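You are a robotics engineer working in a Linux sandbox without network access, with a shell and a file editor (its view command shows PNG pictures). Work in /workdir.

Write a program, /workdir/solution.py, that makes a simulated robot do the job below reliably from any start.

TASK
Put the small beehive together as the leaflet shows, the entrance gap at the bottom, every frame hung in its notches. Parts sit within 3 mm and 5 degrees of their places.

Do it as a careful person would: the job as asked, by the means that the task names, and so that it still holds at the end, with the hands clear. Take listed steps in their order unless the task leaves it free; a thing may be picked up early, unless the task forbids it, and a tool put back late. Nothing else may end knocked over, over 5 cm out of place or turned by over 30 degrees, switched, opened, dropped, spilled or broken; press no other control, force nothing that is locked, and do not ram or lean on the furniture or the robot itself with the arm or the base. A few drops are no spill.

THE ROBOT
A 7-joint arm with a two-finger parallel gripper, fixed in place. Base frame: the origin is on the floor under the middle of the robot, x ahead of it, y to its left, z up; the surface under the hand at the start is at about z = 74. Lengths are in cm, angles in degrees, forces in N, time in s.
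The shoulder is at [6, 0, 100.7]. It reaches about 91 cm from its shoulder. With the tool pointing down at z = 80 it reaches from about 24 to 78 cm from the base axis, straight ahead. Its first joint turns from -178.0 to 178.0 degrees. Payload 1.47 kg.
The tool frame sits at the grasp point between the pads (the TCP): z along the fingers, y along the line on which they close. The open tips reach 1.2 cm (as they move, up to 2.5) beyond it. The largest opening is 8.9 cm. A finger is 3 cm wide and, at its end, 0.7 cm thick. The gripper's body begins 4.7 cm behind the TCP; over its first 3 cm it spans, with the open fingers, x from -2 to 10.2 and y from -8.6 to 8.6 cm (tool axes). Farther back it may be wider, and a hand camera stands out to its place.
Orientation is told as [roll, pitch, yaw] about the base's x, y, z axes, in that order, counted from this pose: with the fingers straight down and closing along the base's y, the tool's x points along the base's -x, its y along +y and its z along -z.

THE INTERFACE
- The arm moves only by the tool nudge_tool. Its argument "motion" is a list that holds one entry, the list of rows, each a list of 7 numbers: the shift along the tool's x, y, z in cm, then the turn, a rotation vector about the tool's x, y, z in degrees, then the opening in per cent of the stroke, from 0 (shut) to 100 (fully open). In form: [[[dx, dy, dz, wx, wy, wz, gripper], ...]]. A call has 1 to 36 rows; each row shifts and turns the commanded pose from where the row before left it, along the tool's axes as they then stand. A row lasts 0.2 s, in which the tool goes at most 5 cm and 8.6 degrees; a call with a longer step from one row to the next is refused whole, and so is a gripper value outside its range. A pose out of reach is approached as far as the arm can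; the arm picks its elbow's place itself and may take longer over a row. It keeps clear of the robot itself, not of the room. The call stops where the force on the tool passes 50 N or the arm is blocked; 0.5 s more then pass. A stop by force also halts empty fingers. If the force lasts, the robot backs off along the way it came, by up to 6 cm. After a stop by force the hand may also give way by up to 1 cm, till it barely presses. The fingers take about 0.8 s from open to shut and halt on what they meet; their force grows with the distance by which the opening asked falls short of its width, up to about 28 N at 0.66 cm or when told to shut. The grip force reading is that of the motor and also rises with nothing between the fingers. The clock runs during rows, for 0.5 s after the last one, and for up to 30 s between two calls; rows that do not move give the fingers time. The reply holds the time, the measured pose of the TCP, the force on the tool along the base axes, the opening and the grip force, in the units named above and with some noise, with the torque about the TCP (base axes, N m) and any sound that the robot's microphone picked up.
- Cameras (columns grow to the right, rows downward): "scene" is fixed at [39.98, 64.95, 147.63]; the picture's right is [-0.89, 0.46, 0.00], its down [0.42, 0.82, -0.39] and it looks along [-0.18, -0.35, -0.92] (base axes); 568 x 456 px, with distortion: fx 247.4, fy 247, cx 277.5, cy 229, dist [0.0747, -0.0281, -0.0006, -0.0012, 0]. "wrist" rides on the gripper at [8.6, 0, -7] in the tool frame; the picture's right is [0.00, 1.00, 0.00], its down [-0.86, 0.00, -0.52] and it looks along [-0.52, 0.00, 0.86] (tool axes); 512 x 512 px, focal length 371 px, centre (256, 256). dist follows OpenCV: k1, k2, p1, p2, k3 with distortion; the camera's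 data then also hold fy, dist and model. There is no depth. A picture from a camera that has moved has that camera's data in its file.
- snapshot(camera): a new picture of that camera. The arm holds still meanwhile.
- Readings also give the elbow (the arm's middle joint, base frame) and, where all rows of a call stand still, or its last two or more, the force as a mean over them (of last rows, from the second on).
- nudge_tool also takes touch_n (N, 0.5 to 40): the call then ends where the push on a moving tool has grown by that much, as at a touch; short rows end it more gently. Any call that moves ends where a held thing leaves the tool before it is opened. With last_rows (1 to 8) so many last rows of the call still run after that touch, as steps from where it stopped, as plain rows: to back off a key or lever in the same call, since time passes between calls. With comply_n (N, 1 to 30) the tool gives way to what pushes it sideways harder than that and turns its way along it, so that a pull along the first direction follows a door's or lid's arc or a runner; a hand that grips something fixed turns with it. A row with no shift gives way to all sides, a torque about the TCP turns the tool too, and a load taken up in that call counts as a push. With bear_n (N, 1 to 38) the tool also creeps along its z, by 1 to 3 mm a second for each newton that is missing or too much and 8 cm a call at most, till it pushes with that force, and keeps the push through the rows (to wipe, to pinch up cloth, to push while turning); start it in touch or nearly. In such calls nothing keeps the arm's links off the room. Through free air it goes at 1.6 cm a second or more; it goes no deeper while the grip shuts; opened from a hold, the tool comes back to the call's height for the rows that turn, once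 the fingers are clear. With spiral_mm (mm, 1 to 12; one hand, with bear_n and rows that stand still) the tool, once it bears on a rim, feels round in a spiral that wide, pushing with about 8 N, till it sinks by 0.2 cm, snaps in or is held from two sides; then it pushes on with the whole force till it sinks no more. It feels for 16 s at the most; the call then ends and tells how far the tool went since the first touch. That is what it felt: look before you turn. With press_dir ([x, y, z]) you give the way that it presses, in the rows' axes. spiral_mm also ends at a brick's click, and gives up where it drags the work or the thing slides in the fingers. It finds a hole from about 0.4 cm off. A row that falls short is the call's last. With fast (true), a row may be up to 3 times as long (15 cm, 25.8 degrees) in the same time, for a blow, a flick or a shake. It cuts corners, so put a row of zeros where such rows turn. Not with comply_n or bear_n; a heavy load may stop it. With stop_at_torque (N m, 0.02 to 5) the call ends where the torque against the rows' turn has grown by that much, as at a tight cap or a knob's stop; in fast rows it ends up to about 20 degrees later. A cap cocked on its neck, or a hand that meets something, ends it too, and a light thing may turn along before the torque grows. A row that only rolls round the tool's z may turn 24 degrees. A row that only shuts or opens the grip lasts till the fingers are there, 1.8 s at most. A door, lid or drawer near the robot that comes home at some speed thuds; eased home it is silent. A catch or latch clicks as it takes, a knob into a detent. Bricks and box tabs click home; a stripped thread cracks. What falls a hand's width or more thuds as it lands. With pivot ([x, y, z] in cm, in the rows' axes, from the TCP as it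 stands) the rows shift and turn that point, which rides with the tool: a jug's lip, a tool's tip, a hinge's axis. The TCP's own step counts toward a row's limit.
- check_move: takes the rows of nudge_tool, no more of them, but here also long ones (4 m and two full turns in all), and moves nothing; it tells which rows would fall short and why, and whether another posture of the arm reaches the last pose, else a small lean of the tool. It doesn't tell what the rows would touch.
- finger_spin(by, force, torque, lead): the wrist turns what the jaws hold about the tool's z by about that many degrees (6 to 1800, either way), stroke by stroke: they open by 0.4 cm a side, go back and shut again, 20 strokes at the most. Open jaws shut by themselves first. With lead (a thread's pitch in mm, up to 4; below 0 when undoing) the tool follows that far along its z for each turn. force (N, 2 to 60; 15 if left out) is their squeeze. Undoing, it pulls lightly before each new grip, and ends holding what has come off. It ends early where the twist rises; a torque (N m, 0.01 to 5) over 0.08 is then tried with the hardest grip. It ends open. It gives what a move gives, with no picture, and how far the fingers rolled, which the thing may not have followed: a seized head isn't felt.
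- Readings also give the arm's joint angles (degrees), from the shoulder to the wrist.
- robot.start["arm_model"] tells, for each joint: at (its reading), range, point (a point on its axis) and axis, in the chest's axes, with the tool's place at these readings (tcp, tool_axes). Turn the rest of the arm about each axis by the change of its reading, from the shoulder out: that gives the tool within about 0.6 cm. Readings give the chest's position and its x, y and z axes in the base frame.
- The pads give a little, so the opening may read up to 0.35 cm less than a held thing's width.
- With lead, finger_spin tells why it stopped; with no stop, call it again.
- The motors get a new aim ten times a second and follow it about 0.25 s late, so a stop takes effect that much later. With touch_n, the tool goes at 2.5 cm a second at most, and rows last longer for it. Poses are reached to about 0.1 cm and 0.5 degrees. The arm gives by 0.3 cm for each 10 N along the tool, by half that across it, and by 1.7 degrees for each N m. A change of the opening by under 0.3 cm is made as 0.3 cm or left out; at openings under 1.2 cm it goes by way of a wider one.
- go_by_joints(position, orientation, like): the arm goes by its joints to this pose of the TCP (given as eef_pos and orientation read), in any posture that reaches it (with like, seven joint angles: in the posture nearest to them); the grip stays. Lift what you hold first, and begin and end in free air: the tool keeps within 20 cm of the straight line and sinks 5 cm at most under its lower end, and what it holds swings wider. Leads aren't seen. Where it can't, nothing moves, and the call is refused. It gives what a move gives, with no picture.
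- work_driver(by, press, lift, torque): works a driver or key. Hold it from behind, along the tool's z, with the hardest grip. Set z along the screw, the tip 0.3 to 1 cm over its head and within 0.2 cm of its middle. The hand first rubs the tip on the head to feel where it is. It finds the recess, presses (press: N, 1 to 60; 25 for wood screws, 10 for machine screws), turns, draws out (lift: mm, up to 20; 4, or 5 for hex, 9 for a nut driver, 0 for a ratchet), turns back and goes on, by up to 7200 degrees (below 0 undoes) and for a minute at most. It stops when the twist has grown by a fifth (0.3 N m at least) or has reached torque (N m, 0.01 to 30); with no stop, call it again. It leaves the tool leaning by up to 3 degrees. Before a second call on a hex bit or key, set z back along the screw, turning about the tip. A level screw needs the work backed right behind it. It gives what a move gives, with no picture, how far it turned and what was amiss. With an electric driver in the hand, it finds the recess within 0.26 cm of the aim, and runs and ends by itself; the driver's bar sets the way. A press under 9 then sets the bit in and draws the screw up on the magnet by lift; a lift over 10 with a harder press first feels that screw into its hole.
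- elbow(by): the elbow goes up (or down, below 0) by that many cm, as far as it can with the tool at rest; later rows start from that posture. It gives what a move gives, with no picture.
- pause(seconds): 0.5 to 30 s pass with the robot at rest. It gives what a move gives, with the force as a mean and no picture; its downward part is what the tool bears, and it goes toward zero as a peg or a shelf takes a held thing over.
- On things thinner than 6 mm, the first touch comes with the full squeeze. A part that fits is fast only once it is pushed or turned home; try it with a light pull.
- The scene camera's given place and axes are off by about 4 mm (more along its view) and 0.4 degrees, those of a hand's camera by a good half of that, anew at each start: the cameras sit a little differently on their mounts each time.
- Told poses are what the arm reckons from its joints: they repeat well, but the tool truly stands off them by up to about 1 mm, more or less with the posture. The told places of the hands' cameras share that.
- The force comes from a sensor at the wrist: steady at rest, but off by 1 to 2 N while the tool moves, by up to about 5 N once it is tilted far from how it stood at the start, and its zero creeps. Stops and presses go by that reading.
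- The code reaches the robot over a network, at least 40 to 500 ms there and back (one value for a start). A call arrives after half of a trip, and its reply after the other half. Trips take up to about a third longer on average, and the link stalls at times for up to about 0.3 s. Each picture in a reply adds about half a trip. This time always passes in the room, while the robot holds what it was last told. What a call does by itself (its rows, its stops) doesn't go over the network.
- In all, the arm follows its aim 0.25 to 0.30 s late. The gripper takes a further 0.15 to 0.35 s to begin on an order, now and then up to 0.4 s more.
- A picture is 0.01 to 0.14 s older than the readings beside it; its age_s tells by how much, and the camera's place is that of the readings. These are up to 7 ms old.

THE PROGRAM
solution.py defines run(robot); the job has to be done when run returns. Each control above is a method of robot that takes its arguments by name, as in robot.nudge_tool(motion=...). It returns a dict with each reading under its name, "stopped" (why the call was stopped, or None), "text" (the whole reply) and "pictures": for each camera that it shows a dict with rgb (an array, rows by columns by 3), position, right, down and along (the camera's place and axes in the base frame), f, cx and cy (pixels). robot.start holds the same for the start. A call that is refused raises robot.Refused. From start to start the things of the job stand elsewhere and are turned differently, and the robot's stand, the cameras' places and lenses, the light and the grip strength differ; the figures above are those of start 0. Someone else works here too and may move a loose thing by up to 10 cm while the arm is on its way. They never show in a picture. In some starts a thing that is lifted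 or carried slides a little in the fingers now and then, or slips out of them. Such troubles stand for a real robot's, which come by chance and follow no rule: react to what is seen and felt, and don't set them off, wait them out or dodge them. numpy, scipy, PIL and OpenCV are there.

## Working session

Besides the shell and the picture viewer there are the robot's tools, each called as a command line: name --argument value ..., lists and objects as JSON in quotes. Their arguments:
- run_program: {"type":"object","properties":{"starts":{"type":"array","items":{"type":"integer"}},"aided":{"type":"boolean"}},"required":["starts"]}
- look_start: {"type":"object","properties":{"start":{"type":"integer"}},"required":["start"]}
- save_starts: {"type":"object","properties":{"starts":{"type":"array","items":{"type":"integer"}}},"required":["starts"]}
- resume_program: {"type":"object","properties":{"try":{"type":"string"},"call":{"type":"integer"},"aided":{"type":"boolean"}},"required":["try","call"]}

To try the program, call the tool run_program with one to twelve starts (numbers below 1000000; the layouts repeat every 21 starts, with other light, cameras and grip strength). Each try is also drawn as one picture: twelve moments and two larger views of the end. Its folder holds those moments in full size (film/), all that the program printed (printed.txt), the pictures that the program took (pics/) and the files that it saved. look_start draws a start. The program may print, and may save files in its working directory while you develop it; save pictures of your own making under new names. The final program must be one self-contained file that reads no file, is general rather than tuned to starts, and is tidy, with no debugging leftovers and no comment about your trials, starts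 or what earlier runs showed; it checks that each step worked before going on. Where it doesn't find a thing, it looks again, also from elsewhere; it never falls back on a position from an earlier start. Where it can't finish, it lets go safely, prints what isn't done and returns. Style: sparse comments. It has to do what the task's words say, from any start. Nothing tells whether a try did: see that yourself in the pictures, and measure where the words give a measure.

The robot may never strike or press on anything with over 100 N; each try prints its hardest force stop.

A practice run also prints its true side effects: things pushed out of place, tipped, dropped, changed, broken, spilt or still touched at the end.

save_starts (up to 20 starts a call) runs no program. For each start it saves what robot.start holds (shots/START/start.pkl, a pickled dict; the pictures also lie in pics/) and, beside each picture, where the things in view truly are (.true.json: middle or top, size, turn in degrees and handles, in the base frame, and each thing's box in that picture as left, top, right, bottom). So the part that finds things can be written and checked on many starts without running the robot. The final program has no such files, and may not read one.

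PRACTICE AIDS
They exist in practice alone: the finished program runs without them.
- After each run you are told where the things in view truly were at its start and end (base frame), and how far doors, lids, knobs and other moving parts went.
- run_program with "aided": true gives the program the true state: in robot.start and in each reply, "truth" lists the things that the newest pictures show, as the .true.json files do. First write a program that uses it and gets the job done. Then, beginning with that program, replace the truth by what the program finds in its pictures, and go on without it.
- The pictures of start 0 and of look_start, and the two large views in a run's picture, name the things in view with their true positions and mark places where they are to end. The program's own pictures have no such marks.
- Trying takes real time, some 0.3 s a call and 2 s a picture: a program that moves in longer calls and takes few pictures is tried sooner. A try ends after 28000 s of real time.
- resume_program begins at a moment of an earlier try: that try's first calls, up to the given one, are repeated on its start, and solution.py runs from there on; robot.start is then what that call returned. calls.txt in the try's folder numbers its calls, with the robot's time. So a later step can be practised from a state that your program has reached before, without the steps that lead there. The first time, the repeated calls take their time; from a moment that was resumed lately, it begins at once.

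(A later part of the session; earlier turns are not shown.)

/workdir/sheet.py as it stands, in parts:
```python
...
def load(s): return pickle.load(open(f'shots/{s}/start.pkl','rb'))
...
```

View /workdir/v/sheet0.png

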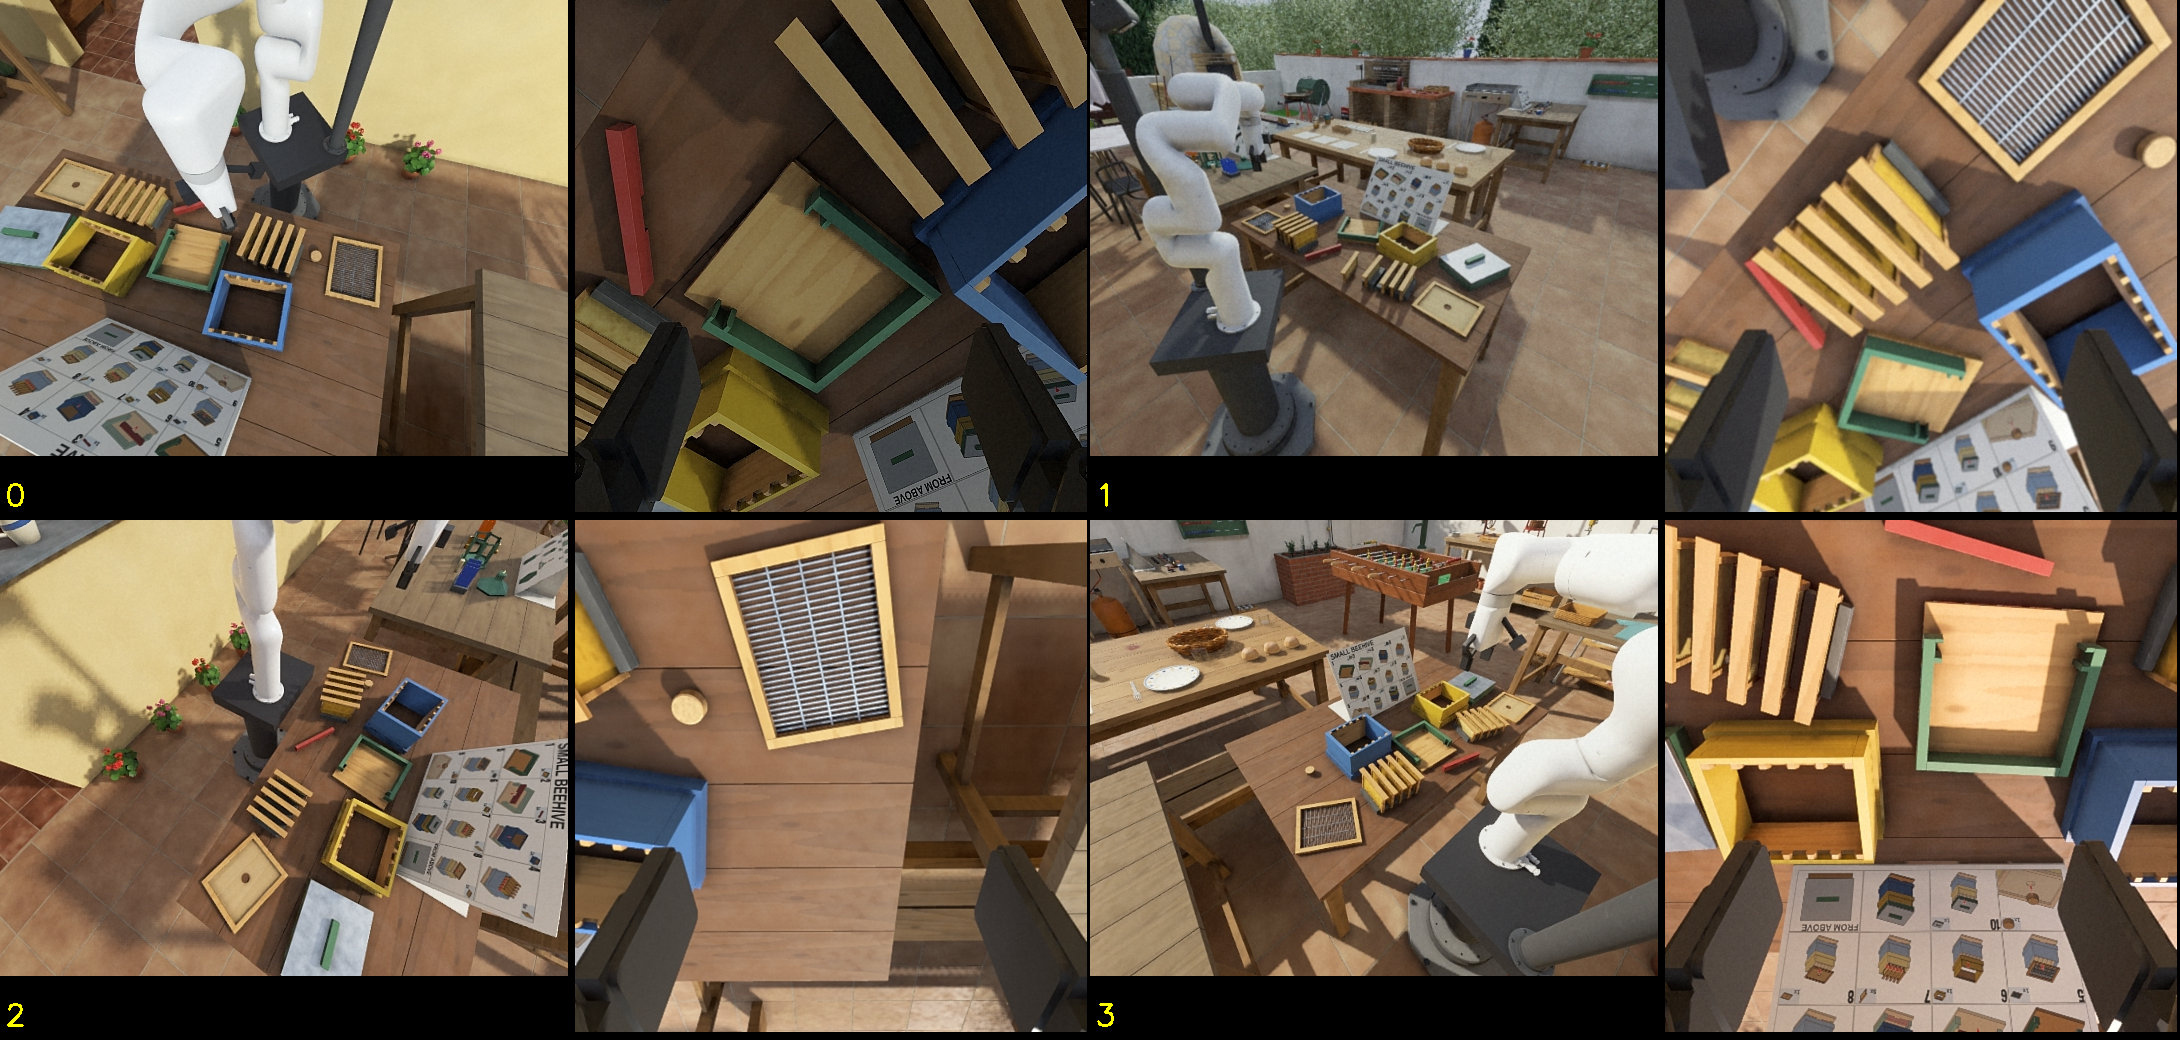

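View /workdir/v/sheet1.png

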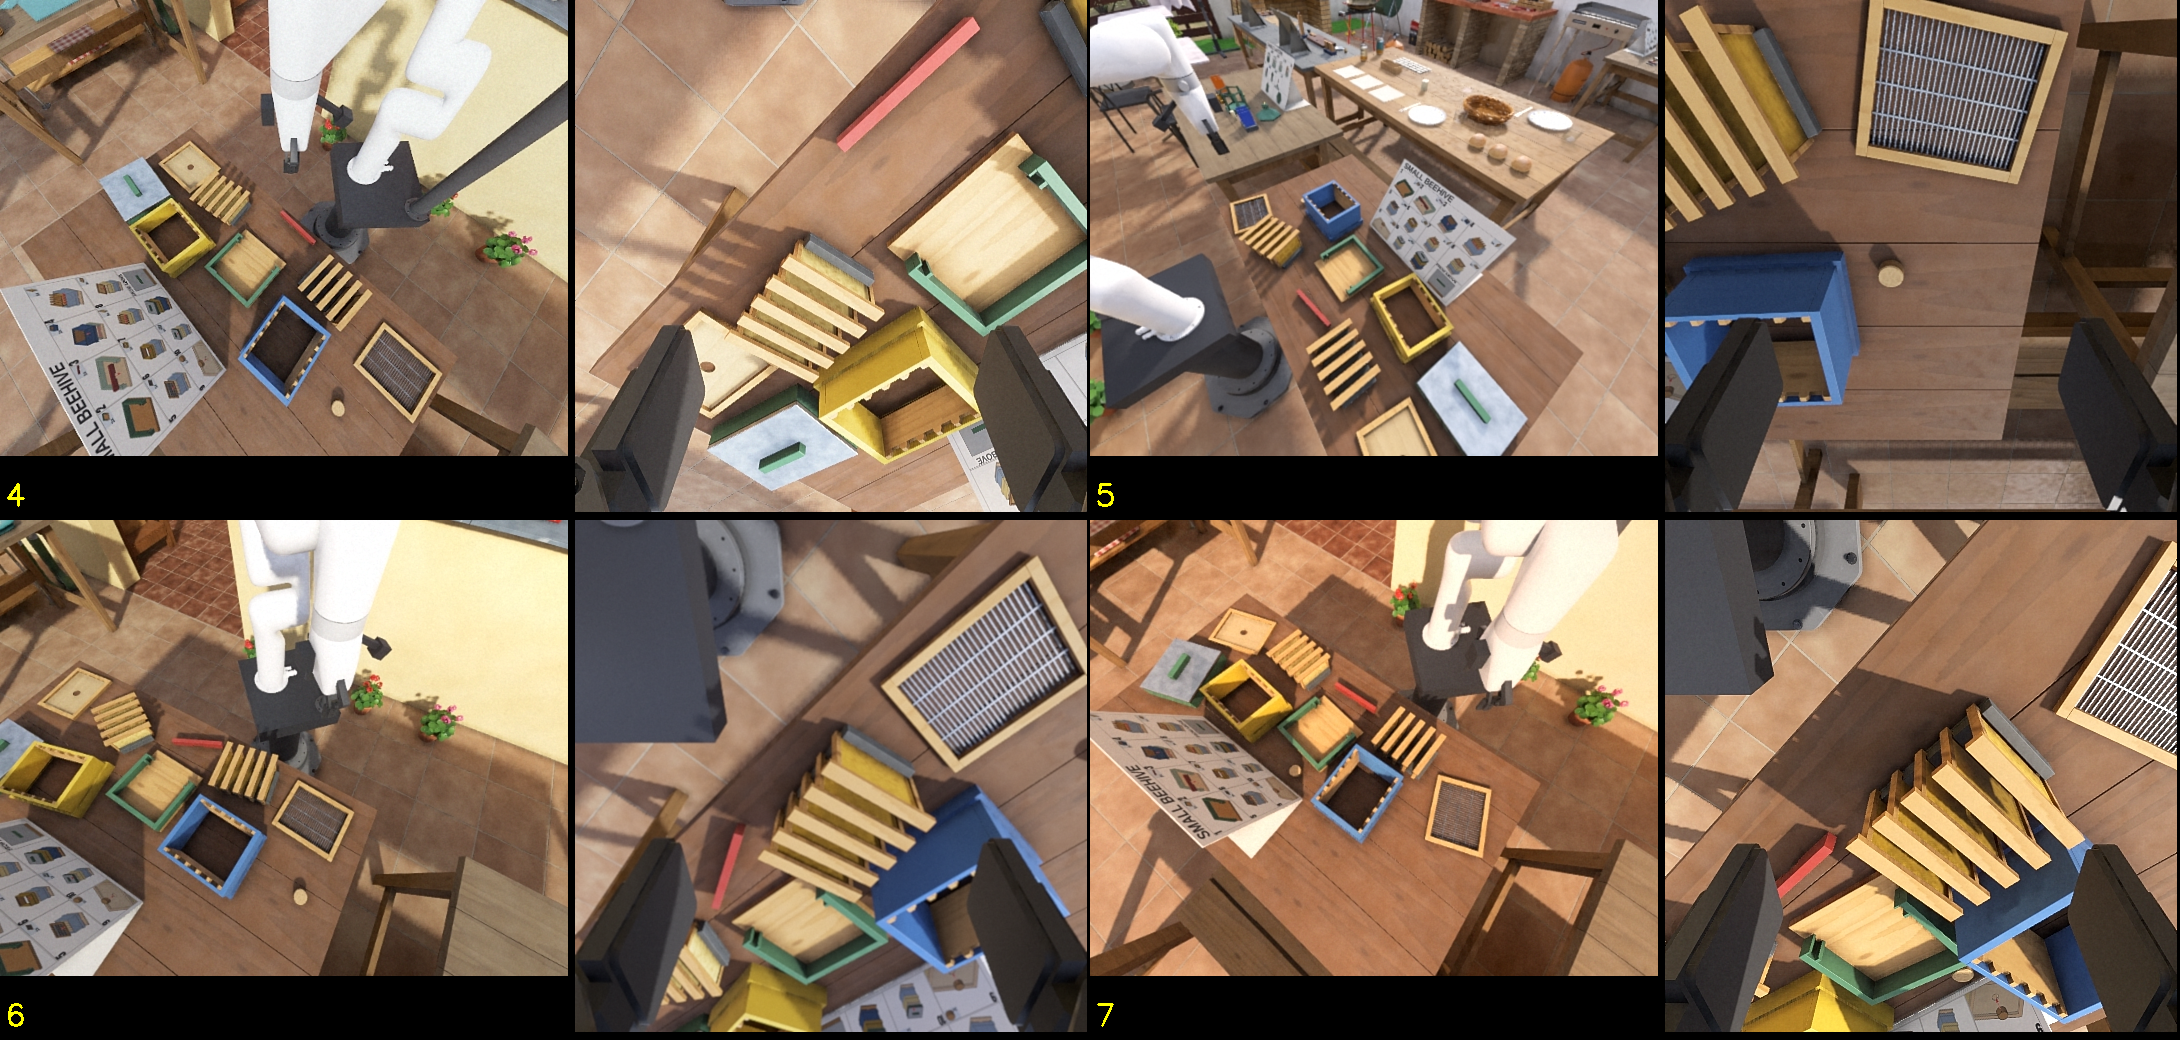

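View /workdir/v/sheet2.png

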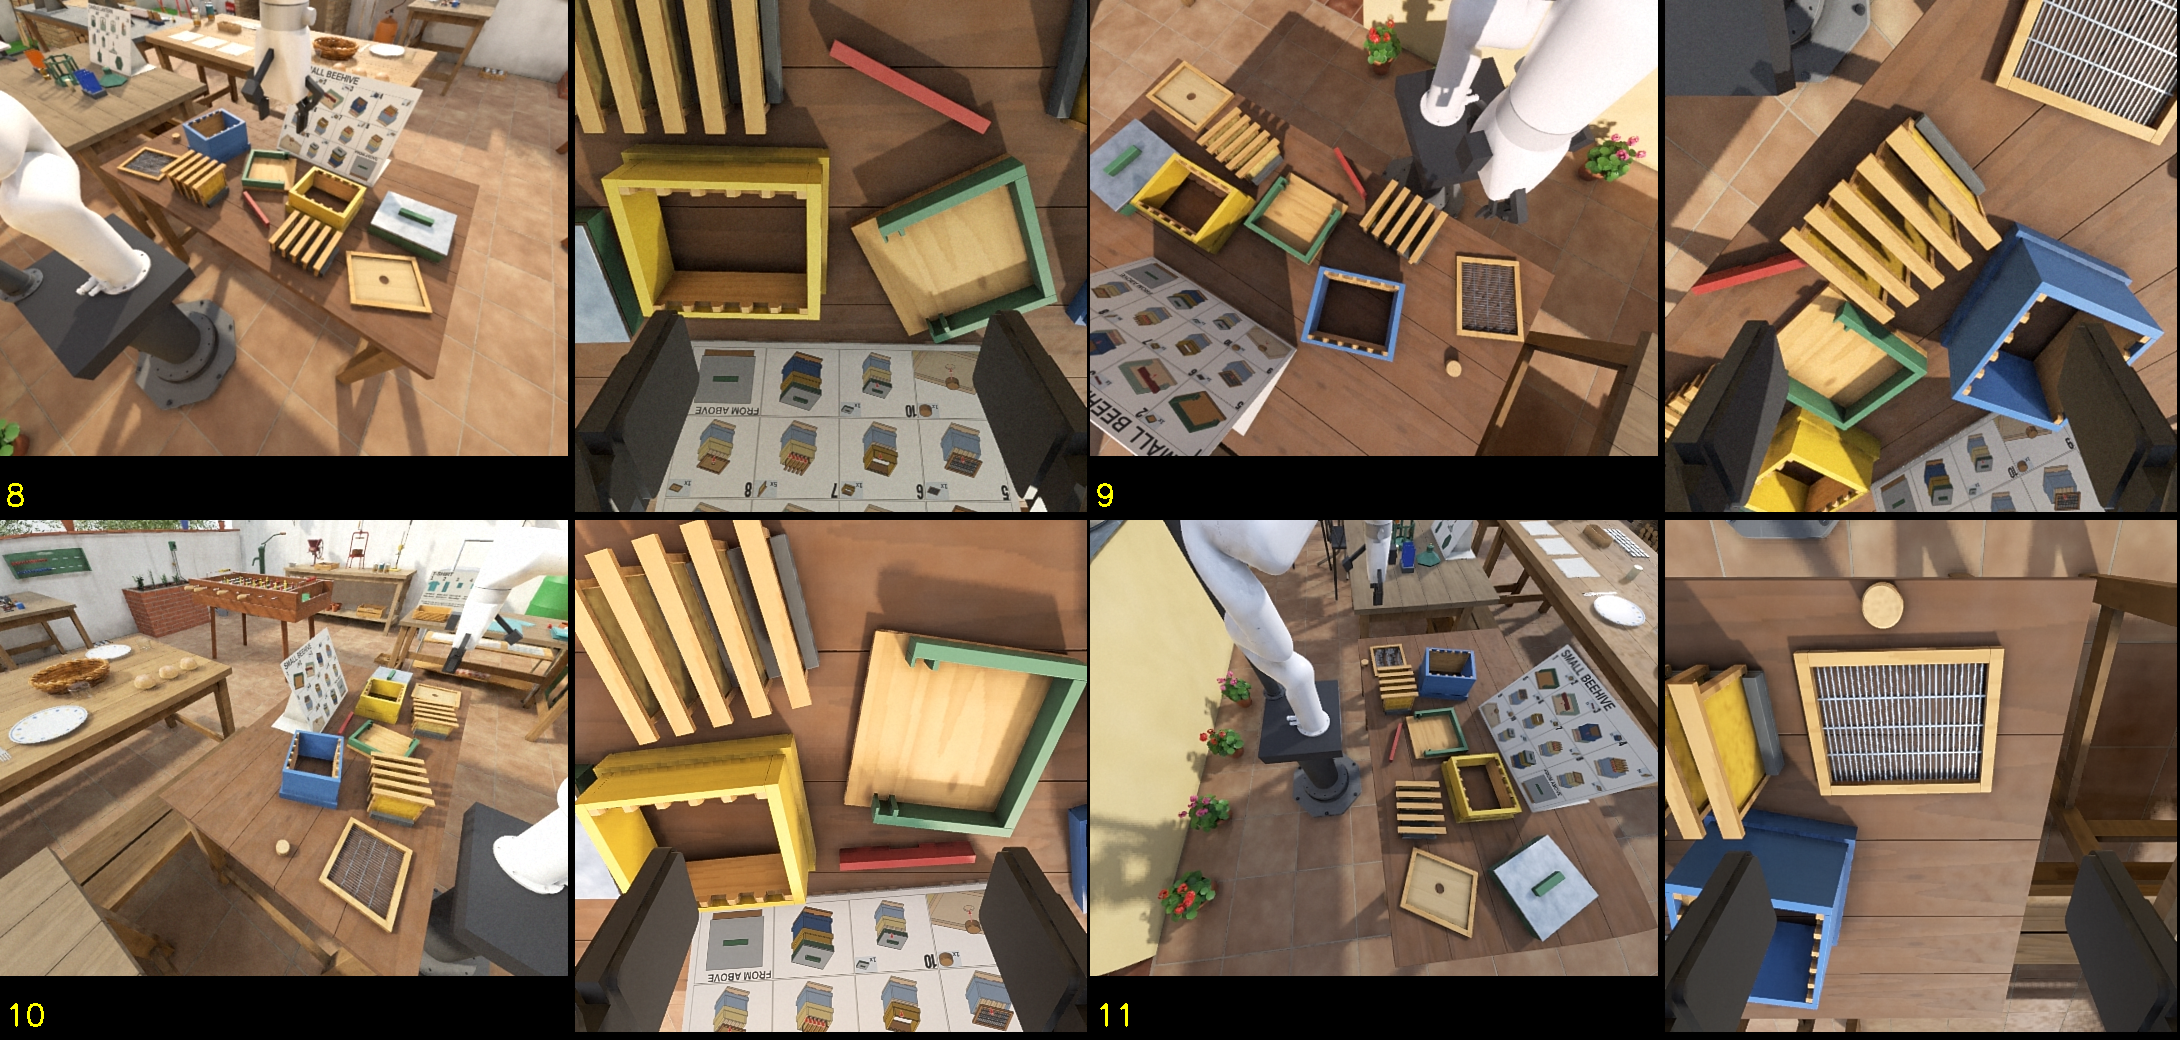

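View /workdir/v/sheet3.png

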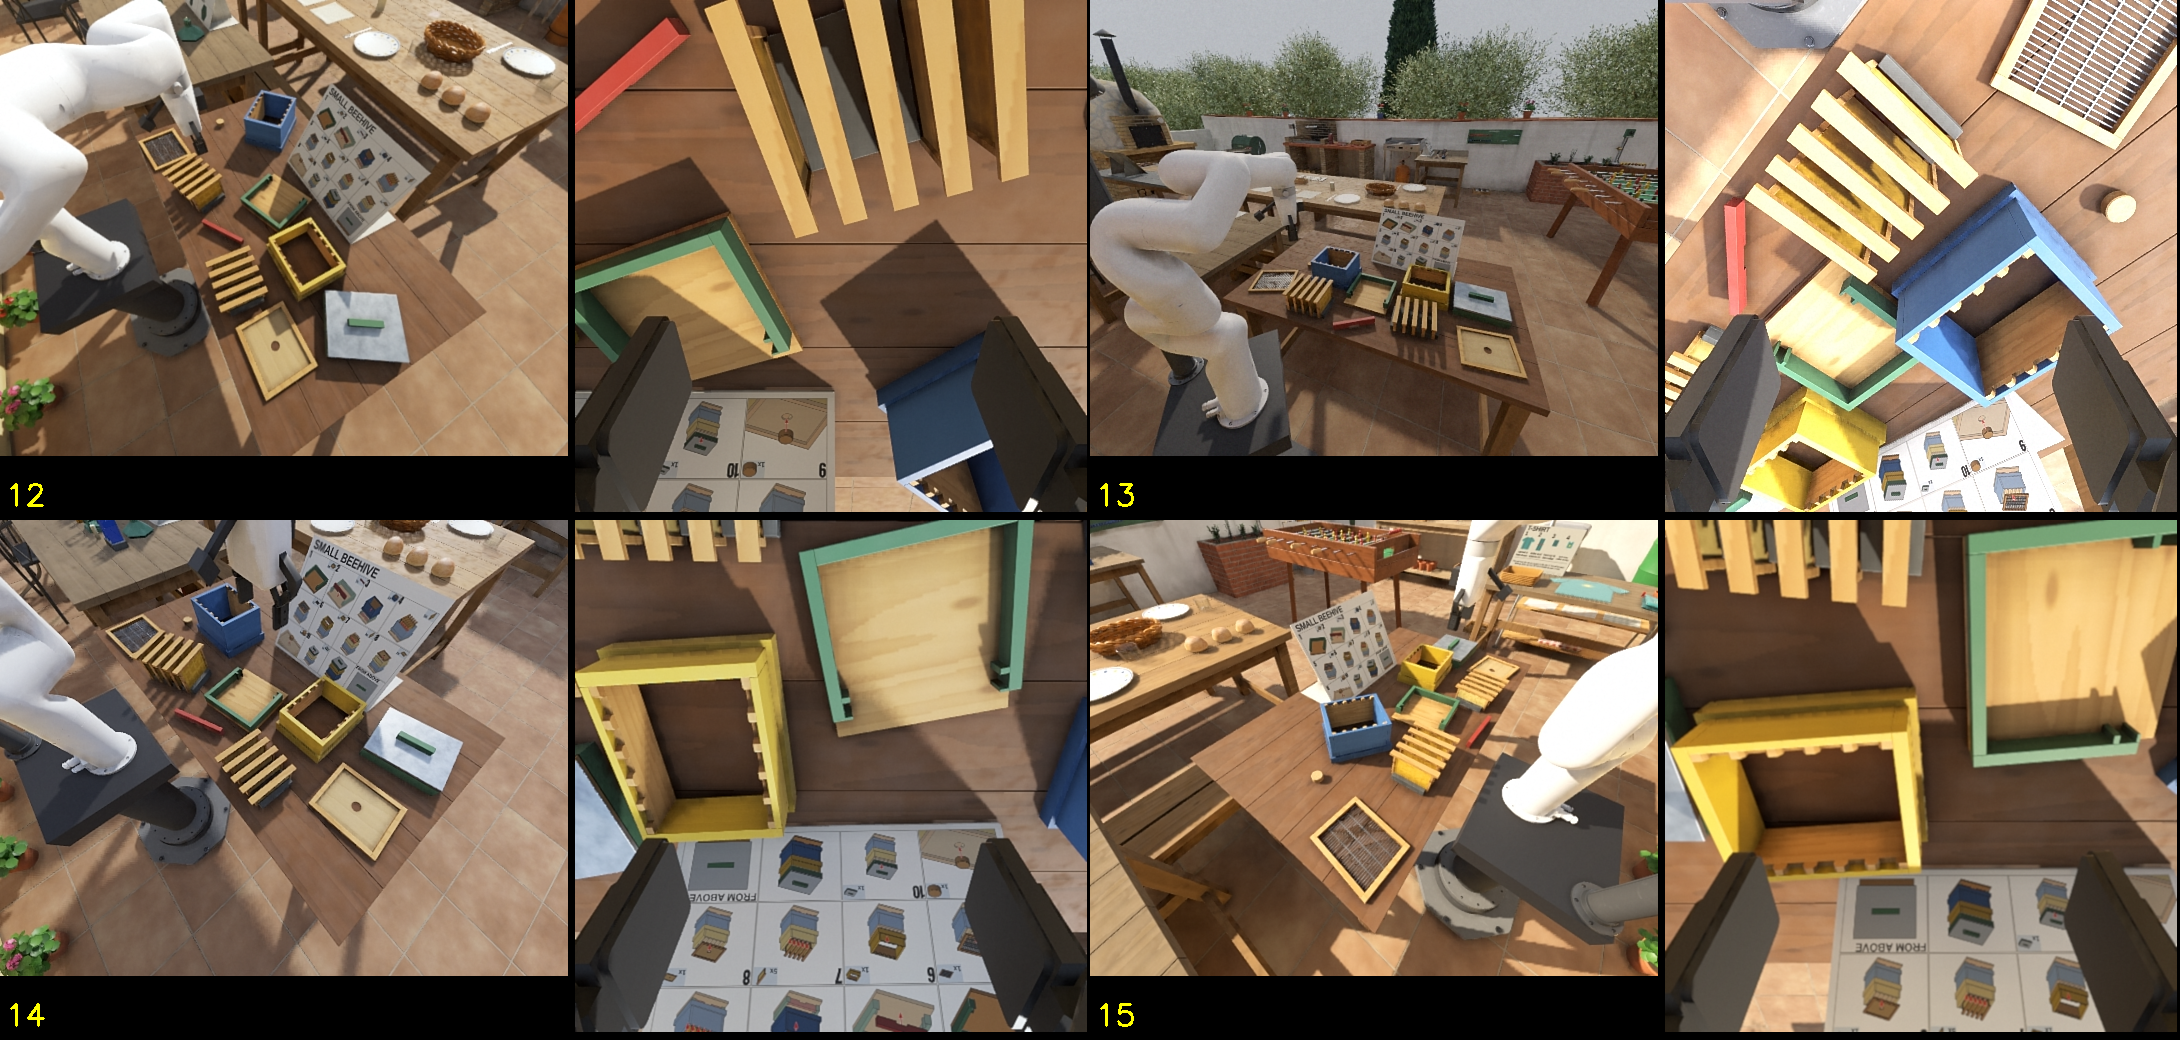

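View /workdir/v/sheet4.png

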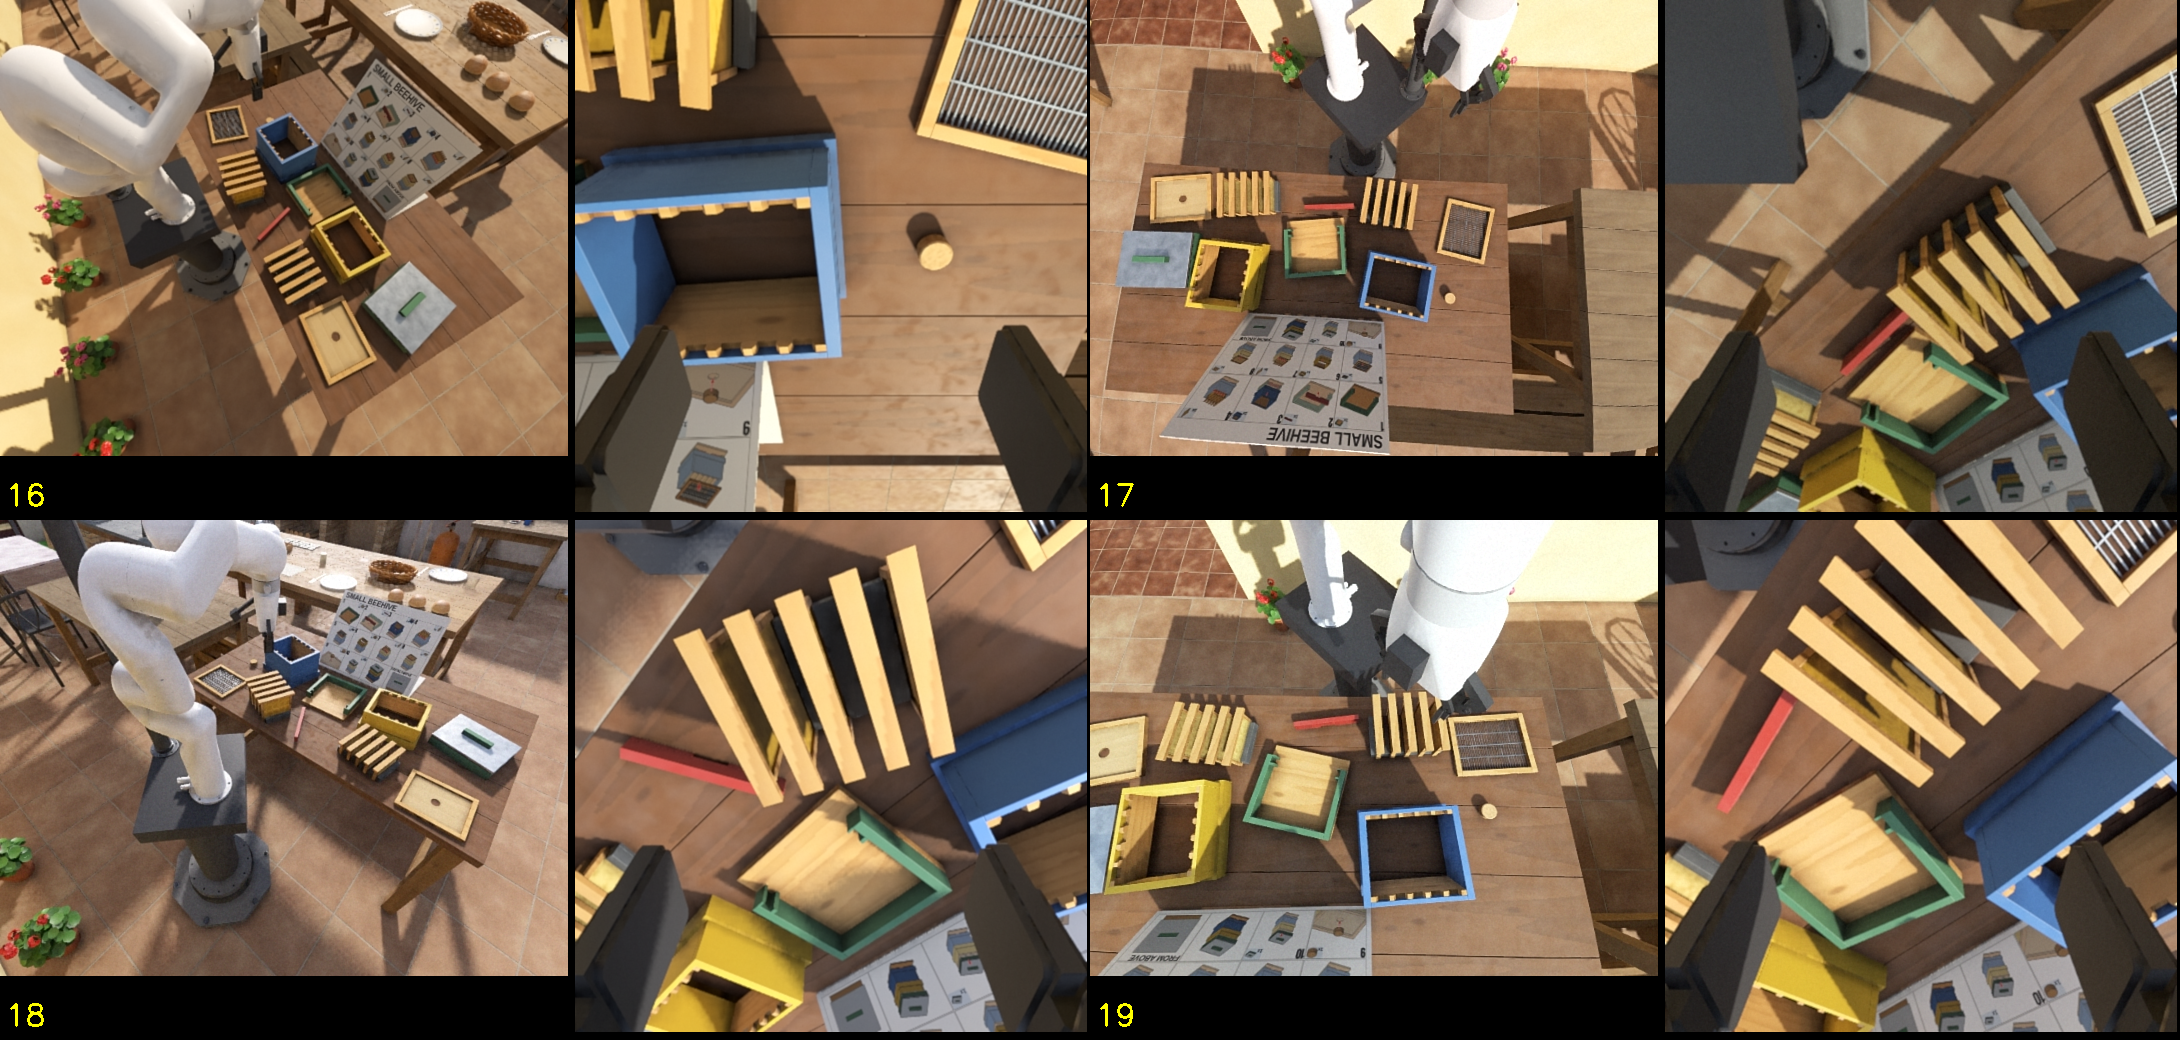

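save_starts --starts '[20,21,22,23,24,25,26,27,28,29,30,31,32,33,34,35,36,37,38,39]'

```text
shots/20: start.pkl, pics/000_scene.true.json, pics/000_wrist.true.json
shots/21: start.pkl, pics/000_scene.true.json, pics/000_wrist.true.json
shots/22: start.pkl, pics/000_scene.true.json, pics/000_wrist.true.json
shots/23: start.pkl, pics/000_scene.true.json, pics/000_wrist.true.json
shots/24: start.pkl, pics/000_scene.true.json, pics/000_wrist.true.json
shots/25: start.pkl, pics/000_scene.true.json, pics/000_wrist.true.json
shots/26: start.pkl, pics/000_scene.true.json, pics/000_wrist.true.json
shots/27: start.pkl, pics/000_scene.true.json, pics/000_wrist.true.json
shots/28: start.pkl, pics/000_scene.true.json, pics/000_wrist.true.json
shots/29: start.pkl, pics/000_scene.true.json, pics/000_wrist.true.json
shots/30: start.pkl, pics/000_scene.true.json, pics/000_wrist.true.json
shots/31: start.pkl, pics/000_scene.true.json, pics/000_wrist.true.json
shots/32: start.pkl, pics/000_scene.true.json, pics/000_wrist.true.json
shots/33: start.pkl, pics/000_scene.true.json, pics/000_wrist.true.json
shots/34: start.pkl, pics/000_scene.true.json, pics/000_wrist.true.json
shots/35: start.pkl, pics/000_scene.true.json, pics/000_wrist.true.json
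shots/36: start.pkl, pics/000_scene.true.json, pics/000_wrist.true.json
shots/37: start.pkl, pics/000_scene.true.json, pics/000_wrist.true.json
shots/38: start.pkl, pics/000_scene.true.json, pics/000_wrist.true.json
shots/39: start.pkl, pics/000_scene.true.json, pics/000_wrist.true.json
```

```bash
cd /workdir && python3 -c "
import json,pickle,numpy as np
for s in range(24):
    d=pickle.load(open(f'shots/{s}/start.pkl','rb'))
    T={}
    for c in ('scene','wrist'):
        for t in json.load(open(f'shots/{s}/pics/000_{c}.true.json'))['things']:
            T[(t['name'],tuple(t['centre']))]=t
    o=[]
    for n in ['hive floor','entrance block','brood box','queen excluder','honey box','crown board']:
        for t in T.values():
            if t['name']==n: o.append('%s %.0f,%.0f,%.0f%s'%(n[:2],t['centre'][0],t['centre'][1],t['yaw'],'' if t['tilt']==0 else ' TILT%d'%t['tilt']))
    for n in ['deep frame','shallow frame']:
        L=[t for t in T.values() if t['name']==n]
        c=np.mean([t['centre'] for t in L],0)
        o.append('%s%d %.0f,%.0f,%.0f %s'%(n[:2],len(L),c[0],c[1],L[0]['yaw'],[ (t['centre'],t['yaw'],t['tilt']) for t in L if t['foot_top_z'][0]<74.5] or ''))
    print(s,' | '.join(o), set(t['name'] for t in T.values())-{'hive floor','entrance block','brood box','queen excluder','honey box','crown board','deep frame','shallow frame'} or '', set(t['foot_top_z'][0] for t in T.values()))
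"
```

```text
0 hi 51,34,-41 | en 44,19,-8 | br 42,57,-38 | qu 10,60,49 | ho 73,24,-48 | cr 77,-8,134 | de5 30,44,-48  | sh5 61,10,-46   {74.0, 74.6}
1 hi 49,44,161 | en 32,29,24 | br 29,64,38 | qu 3,58,-43 | ho 66,26,-53 | cr 73,-4,134 | de5 20,40,-49  | sh5 54,10,-35 [([42.3, 16.1, 76.8], -28.0, 0)]  {74.0, 74.6}
2 hi 54,-12,-7 | en 32,-11,-120 | br 56,11,-101 | qu 34,36,-170 | ho 59,-35,-88 | cr 35,-60,-107 | de5 33,8,-77  | sh5 33,-37,-95   {74.0, 74.6}
3 hi 46,-12,-93 | en 32,-16,-103 | br 60,10,-90 | qu 42,35,61 | ho 58,-36,-89 | cr 40,-61,-87 | de5 40,12,-96  | sh5 39,-37,-109   {74.0, 74.6}
4 hi 50,36,-42 | en 33,24,-47 | br 38,58,-129 | qu 7,66,-44 | ho 73,27,-49 | cr 72,-2,-45 | de5 24,45,-47  | sh5 59,13,-36   {74.0, 74.6}
5 hi 57,-16,-88 | en 40,-22,101 | br 65,8,-87 | qu 38,30,80 | ho 62,-42,82 | cr 40,-64,80 | de5 39,7,-69  | sh5 40,-40,-92   {74.0, 74.6}
6 hi 49,32,-48 | en 36,21,-21 | br 35,53,-47 | qu 8,53,-48 | ho 74,23,-32 | cr 74,-12,-130 | de5 24,37,-33  | sh5 57,8,-74   {74.0, 74.6}
7 hi 50,32,-53 | en 39,22,-44 | br 41,53,-134 | qu 15,62,-114 | ho 72,20,-51 | cr 75,-10,-27 | de5 26,41,-46  | sh5 55,7,-51   {74.0, 74.6}
8 hi 61,-8,27 | en 43,-16,-114 | br 62,18,170 | qu 39,32,103 | ho 56,-33,-91 | cr 42,-58,-62 | de5 40,7,-88  | sh5 39,-36,-90   {74.0, 74.6}
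9 hi 52,24,-44 | en 36,15,107 | br 42,50,-25 | qu 11,54,72 | ho 75,16,-44 | cr 75,-18,131 | de5 27,33,-48  | sh5 62,3,-53   {74.0, 74.6}
10 hi 44,-22,-8 | en 60,-25,-85 | br 58,6,110 | qu 35,21,90 | ho 53,-46,-83 | cr 35,-70,-177 | de5 36,-1,-71  | sh5 34,-44,-76   {74.0, 74.6}
11 hi 52,-10,-88 | en 36,-12,68 | br 61,15,167 | qu 40,31,-89 | ho 60,-32,-90 | cr 42,-58,-25 | de5 40,10,-90  | sh5 39,-37,-96   {74.0, 74.6}
12 hi 63,-6,110 | en 41,-9,-57 | br 79,27,41 | qu 36,38,95 | ho 60,-30,-90 | cr 40,-47,-90 | de5 40,12,-73  | sh5 39,-27,-95   {74.0, 74.6}
13 hi 56,23,-45 | en 43,11,-13 | br 46,43,135 | qu 18,51,156 | ho 79,15,-45 | cr 80,-16,-37 | de5 30,28,-42  | sh5 64,3,-38   {74.0, 74.6}
14 hi 45,-9,101 | en 29,-7,113 | br 60,20,90 | qu 33,40,93 | ho 56,-30,-177 | cr 45,-54,-83 | de5 35,13,-65  | sh5 32,-30,-91   {74.0, 74.6}
15 hi 44,-15,-175 | en 25,-16,-93 | br 57,10,54 | qu 35,36,-7 | ho 57,-38,-86 | cr 34,-58,-99 | de5 34,8,-87  | sh5 33,-36,-95   {74.0, 74.6}
16 hi 55,-19,2 | en 34,-22,21 | br 52,3,-86 | qu 38,30,-103 | ho 52,-40,-90 | cr 34,-62,-94 | de5 32,-2,-98  | sh5 32,-40,-89   {74.0, 74.6}
17 hi 50,37,-38 | en 39,30,140 | br 39,62,-54 | qu 11,65,34 | ho 74,26,-139 | cr 72,-4,-37 | de5 25,43,-51  | sh5 56,11,-38   {74.0, 74.6}
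18 hi 52,37,-43 | en 37,23,-109 | br 38,58,121 | qu 8,53,132 | ho 69,20,-38 | cr 70,-12,-43 | de5 26,35,-71  | sh5 56,6,-56   {74.0, 74.6}
19 hi 46,34,-57 | en 31,26,-37 | br 38,59,-40 | qu 6,58,-41 | ho 69,24,-128 | cr 73,-5,147 | de5 19,42,-41  | sh5 53,11,-49   {74.0, 74.6}
20 hi 59,-19,-76 | en 38,-18,147 | br 70,8,-78 | qu 49,24,86 | ho 64,-43,-99 | cr 40,-72,-90 | de5 39,3,-78  | sh5 39,-48,-76   {74.0, 74.6}
21 hi 51,34,-41 | en 44,19,-8 | br 42,57,-38 | qu 10,60,49 | ho 73,24,-48 | cr 77,-8,133 | de5 30,44,-48  | sh5 61,10,-46   {74.0, 74.6}
22 hi 49,44,161 | en 32,29,24 | br 29,64,38 | qu 3,58,-43 | ho 66,26,-53 | cr 73,-4,134 | de5 20,40,-49  | sh5 54,10,-35 [([42.3, 16.1, 76.8], -28.0, 0)]  {74.0, 74.6}
23 hi 54,-12,-7 | en 32,-11,-120 | br 56,11,-101 | qu 34,36,-170 | ho 59,-35,-88 | cr 35,-60,-107 | de5 33,8,-77  | sh5 33,-37,-95   {74.0, 74.6}
```

```bash
cd /workdir && cat > lib0.py <<'E'
import numpy as np, cv2, pickle, time
from scipy.spatial.transform import Rotation as Rot
R0=np.diag([-1.,1,-1])
def rot_of(o): return Rot.from_euler('xyz',o,degrees=True).as_matrix()@R0
class Arm:
    def __init__(s,robot):
        s.r=robot; s.take(robot.start); s.grip=100; s.n=0; s.log=[]
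    def take(s,rep):
        s.rep=rep; s.p=np.array(rep['eef_pos'],float); s.R=rot_of(rep['orientation'])
    def rows(s,p,R,step=4.5,ang=8,p0=None,Ra=None):
        p0=s.p if p0 is None else p0; Ra=s.R if Ra is None else Ra
        w=Rot.from_matrix(Ra.T@R).as_rotvec(degrees=True)
        n=int(max(1,np.ceil(np.linalg.norm(p-p0)/step),np.ceil(np.linalg.norm(w)/ang)))
        out=[];Rc=Ra
        for i in range(n):
            out.append([*(Rc.T@(p-p0)/n),*(w/n),s.grip]); Rc=Rc@Rot.from_rotvec(w/n,degrees=True).as_matrix()
        return [[float(x) for x in r] for r in out]
    def go(s,p,R=None,step=4.5,ang=8,**k):
        R=s.R if R is None else R
        rows=s.rows(np.array(p,float),R,step,ang)
        while rows:
            s.take(s.r.nudge_tool(motion=[rows[:36]],**k)); rows=rows[36:]
        return s.rep
    def fingers(s,g):
        s.grip=g; s.take(s.r.nudge_tool(motion=[[[0,0,0,0,0,0,g]]])); return s.rep
    def snap(s,name,cam='wrist'):
        rep=s.r.snapshot(camera=cam); s.take(rep)
        pickle.dump(rep,open(f'{name}.pkl','wb')); return rep
E
cat lib0.py > solution.py; cat >> solution.py <<'E'
def run(robot):
    a=Arm(robot)
    def show(r): print(r['text'].replace('\n',' | '), list(r.get('pictures',{}).keys()))
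    show(a.go([45,-14,108],rot_of([0,-20,0]))); a.snap('l0')
    show(a.go([58,-14,110],rot_of([0,-25,0]))); a.snap('l1')
    show(a.go([55,-14,98],rot_of([0,-25,0]))); a.snap('l2')
    show(a.go([45,-14,108],rot_of([0,0,0])))
    show(a.go([45,-14,108],rot_of([0,0,0])))
    show(a.go([50,-12,100],rot_of([0,30,0]))); a.snap('l3')
    print(robot.check_move(motion=[[[0,0,10,0,0,0,100]]]))
    print(dir(robot))
E
```

```text
(no output)
```

run_program --starts '[3]' --aided true

```text
start 3: the program crashed; ended at 2 s after 2 calls; force stops 0; side effects: none; picture: runs/004_start3/film.png
truly, at the start (base frame, cm): hive floor middle [46.5, -11.7, 76.0], turned -93.0 degrees; entrance block middle [32.3, -16.3, 75.4], turned -103.0 degrees; brood box middle [59.5, 9.5, 79.6], turned -90.0 degrees; deep frame middle [40.3, 18.8, 79.2], turned -96.0 degrees; deep frame middle [39.9, 15.4, 79.2], turned -96.0 degrees; deep frame middle [39.5, 12.1, 79.2], turned -96.0 degrees; deep frame middle [39.2, 8.7, 79.2], turned -96.0 degrees; deep frame middle [38.8, 5.3, 79.2], turned -96.0 degrees; queen excluder middle [42.4, 34.7, 74.5], turned 61.0 degrees; honey box middle [58.4, -35.9, 78.2], turned -89.0 degrees; shallow frame middle [41.7, -31.0, 77.4], turned -109.0 degrees; shallow frame middle [40.6, -34.2, 77.4], turned -109.0 degrees; shallow frame middle [39.4, -37.5, 77.4], turned -109.0 degrees; shallow frame middle [38.3, -40.7, 77.4], turned -109.0 degrees; shallow frame middle [37.2, -43.9, 77.4], turned -109.0 degrees; crown board middle [39.6, -61.4, 74.5], turned -87.0 degrees
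truly, at the end (base frame, cm): hive floor middle [46.5, -11.7, 76.0], turned -93.0 degrees; entrance block middle [32.3, -16.3, 75.4], turned -103.0 degrees; brood box middle [59.5, 9.5, 79.6], turned -90.0 degrees; deep frame middle [40.3, 18.8, 79.2], turned -96.0 degrees; deep frame middle [39.9, 15.4, 79.2], turned -96.0 degrees; deep frame middle [39.5, 12.1, 79.2], turned -96.0 degrees; deep frame middle [39.2, 8.7, 79.2], turned -96.0 degrees; deep frame middle [38.8, 5.3, 79.2], turned -96.0 degrees; queen excluder middle [42.4, 34.7, 74.5], turned 61.0 degrees; honey box middle [58.4, -35.9, 78.2], turned -89.0 degrees; shallow frame middle [41.7, -31.0, 77.4], turned -109.0 degrees; shallow frame middle [40.6, -34.2, 77.4], turned -109.0 degrees; shallow frame middle [39.4, -37.5, 77.4], turned -109.0 degrees; shallow frame middle [38.3, -40.7, 77.4], turned -109.0 degrees; shallow frame middle [37.2, -43.9, 77.4], turned -109.0 degrees; crown board middle [39.6, -61.4, 74.5], turned -87.0 degrees
time: 1.3 | eef_pos: [45.03, -14.02, 108.01] | orientation: [-0.3, -20.0, 0.1] | ft_force: [-0.3, 0.1, -0.1] | torque: [-0.02, -0.06, 0.01] | width: 8.88 | grasp_force: 0.0 | joint angles: [-35.2, -27.6, 9.5, 130.2, 14.9, 59.6, 148.3] | elbow: [-0.9, 5.91, 129.1] | joints allow a turn about the tool's z of: [30.0, -360.0] | chest position: [0.0, -0.01, 100.69] | chest axes: [[1.0, 0.0, 0.0], [0.0, 1.0, 0.0], [0.0, 0.0, 1.0]] []
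Traceback (most recent call last):
  File "solution.py", line 32, in run
    show(a.go([45,-14,108],rot_of([0,-20,0]))); a.snap('l0')
                                                ~~~~~~^^^^^^
  File "solution.py", line 27, in snap
    rep=s.r.snapshot(camera=cam); s.take(rep)
                                  ~~~~~~^^^^^
  File "solution.py", line 9, in take
    s.rep=rep; s.p=np.array(rep['eef_pos'],float); s.R=rot_of(rep['orientation'])
                            ~~~^^^^^^^^^^^
KeyError: 'eef_pos'
```

```bash
cd /workdir && sed -i "s/rep=s.r.snapshot(camera=cam); s.take(rep)/rep=s.r.snapshot(camera=cam); rep['arm']={k:v for k,v in s.rep.items() if k not in ('pictures','truth')}/" lib0.py solution.py && sed -i 's/    print(dir(robot))/    print({k:v for k,v in a.snap("l4","scene").items() if k not in ("pictures","truth")})/' solution.py
```

```text
(no output)
```

run_program --starts '[3]' --aided true

```text
start 3: the program ran to its end; ended at 10 s after 12 calls; force stops 0; side effects: none; picture: runs/005_start3/film.png
truly, at the start (base frame, cm): hive floor middle [46.5, -11.7, 76.0], turned -93.0 degrees; entrance block middle [32.3, -16.3, 75.4], turned -103.0 degrees; brood box middle [59.5, 9.5, 79.6], turned -90.0 degrees; deep frame middle [40.3, 18.8, 79.2], turned -96.0 degrees; deep frame middle [39.9, 15.4, 79.2], turned -96.0 degrees; deep frame middle [39.5, 12.1, 79.2], turned -96.0 degrees; deep frame middle [39.2, 8.7, 79.2], turned -96.0 degrees; deep frame middle [38.8, 5.3, 79.2], turned -96.0 degrees; queen excluder middle [42.4, 34.7, 74.5], turned 61.0 degrees; honey box middle [58.4, -35.9, 78.2], turned -89.0 degrees; shallow frame middle [41.7, -31.0, 77.4], turned -109.0 degrees; shallow frame middle [40.6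, -34.2, 77.4], turned -109.0 degrees; shallow frame middle [39.4, -37.5, 77.4], turned -109.0 degrees; shallow frame middle [38.3, -40.7, 77.4], turned -109.0 degrees; shallow frame middle [37.2, -43.9, 77.4], turned -109.0 degrees; crown board middle [39.6, -61.4, 74.5], turned -87.0 degrees
truly, at the end (base frame, cm): hive floor middle [46.5, -11.7, 76.0], turned -93.0 degrees; entrance block middle [32.3, -16.3, 75.4], turned -103.0 degrees; brood box middle [59.5, 9.5, 79.6], turned -90.0 degrees; deep frame middle [40.3, 18.8, 79.2], turned -96.0 degrees; deep frame middle [39.9, 15.4, 79.2], turned -96.0 degrees; deep frame middle [39.5, 12.1, 79.2], turned -96.0 degrees; deep frame middle [39.2, 8.7, 79.2], turned -96.0 degrees; deep frame middle [38.8, 5.3, 79.2], turned -96.0 degrees; queen excluder middle [42.4, 34.7, 74.5], turned 61.0 degrees; honey box middle [58.4, -35.9, 78.2], turned -89.0 degrees; shallow frame middle [41.7, -31.0, 77.4], turned -109.0 degrees; shallow frame middle [40.6, -34.2, 77.4], turned -109.0 degrees; shallow frame middle [39.4, -37.5, 77.4], turned -109.0 degrees; shallow frame middle [38.3, -40.7, 77.4], turned -109.0 degrees; shallow frame middle [37.2, -43.9, 77.4], turned -109.0 degrees; crown board middle [39.6, -61.4, 74.5], turned -87.0 degrees
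p_z': [74.6, 83.8]}, {'name': 'deep frame', 'centre': [39.5, 12.1, 79.2], 'size': [1.6, 13.5, 9.2], 'yaw': -96.0, 'tilt': 0, 'foot_top_z': [74.6, 83.8]}, {'name': 'deep frame', 'centre': [39.2, 8.7, 79.2], 'size': [1.6, 13.5, 9.2], 'yaw': -96.0, 'tilt': 0, 'foot_top_z': [74.6, 83.8]}, {'name': 'deep frame', 'centre': [38.8, 5.3, 79.2], 'size': [1.6, 13.5, 9.2], 'yaw': -96.0, 'tilt': 0, 'foot_top_z': [74.6, 83.8]}, {'name': 'queen excluder', 'centre': [42.4, 34.7, 74.5], 'size': [18.4, 15.0, 1.1], 'yaw': 61.0, 'tilt': 0, 'foot_top_z': [74.0, 75.1]}, {'name': 'honey box', 'centre': [58.4, -35.9, 78.2], 'size': [19.7, 16.3, 8.5], 'yaw': -89.0, 'tilt': 0, 'foot_top_z': [74.0, 82.5]}, {'name': 'shallow frame', 'centre': [41.7, -31.0, 77.4], 'size': [1.6, 13.5, 5.7], 'yaw': -109.0, 'tilt': 0, 'foot_top_z': [74.6, 80.3]}, {'name': 'shallow frame', 'centre': [40.6, -34.2, 77.4], 'size': [1.6, 13.5, 5.7], 'yaw': -109.0, 'tilt': 0, 'foot_top_z': [74.6, 80.3]}, {'name': 'shallow frame', 'centre': [39.4, -37.5, 77.4], 'size': [1.6, 13.5, 5.7], 'yaw': -109.0, 'tilt': 0, 'foot_top_z': [74.6, 80.3]}, {'name': 'shallow frame', 'centre': [38.3, -40.7, 77.4], 'size': [1.6, 13.5, 5.7], 'yaw': -109.0, 'tilt': 0, 'foot_top_z': [74.6, 80.3]}, {'name': 'shallow frame', 'centre': [37.2, -43.9, 77.4], 'size': [1.6, 13.5, 5.7], 'yaw': -109.0, 'tilt': 0, 'foot_top_z': [74.6, 80.3]}, {'name': 'crown board', 'centre': [39.6, -61.4, 74.5], 'size': [18.4, 15.0, 1.1], 'yaw': -87.0, 'tilt': 0, 'foot_top_z': [74.0, 75.1]}], 'pictures': {}}
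{'stopped': None, 'text': 'taken', 'taken': '', 'arm': {'stopped': None, 'text': "time: 9.3\neef_pos: [50.05, -12.0, 99.96]\norientation: [0.3, 30.2, -0.2]\nft_force: [0.5, -0.6, -0.1]\ntorque: [0.05, 0.07, -0.06]\nwidth: 8.88\ngrasp_force: 0.0\njoint angles: [-27.2, 23.5, 19.7, 81.3, -11.2, 106.6, 173.1]\nelbow: [21.2, -5.8, 125.6]\njoints allow a turn about the tool's z of: [0.0, -360.0]\nchest position: [0.02, -0.02, 100.69]\nchest axes: [[1.0, 0.0, -0.0001], [0.0, 1.0, 0.0001], [0.0001, -0.0001, 1.0]]", 'time': 9.3, 'eef_pos': [50.05, -12.0, 99.96], 'orientation': [0.3, 30.2, -0.2], 'ft_force': [0.5, -0.6, -0.1], 'torque': [0.05, 0.07, -0.06], 'width': 8.88, 'grasp_force': 0.0, 'joint angles': [-27.2, 23.5, 19.7, 81.3, -11.2, 106.6, 173.1], 'elbow': [21.2, -5.8, 125.6], "joints allow a turn about the tool's z of": [0.0, -360.0], 'chest position': [0.02, -0.02, 100.69], 'chest axes': [[1.0, 0.0, -0.0001], [0.0, 1.0, 0.0001], [0.0001, -0.0001, 1.0]]}}
```

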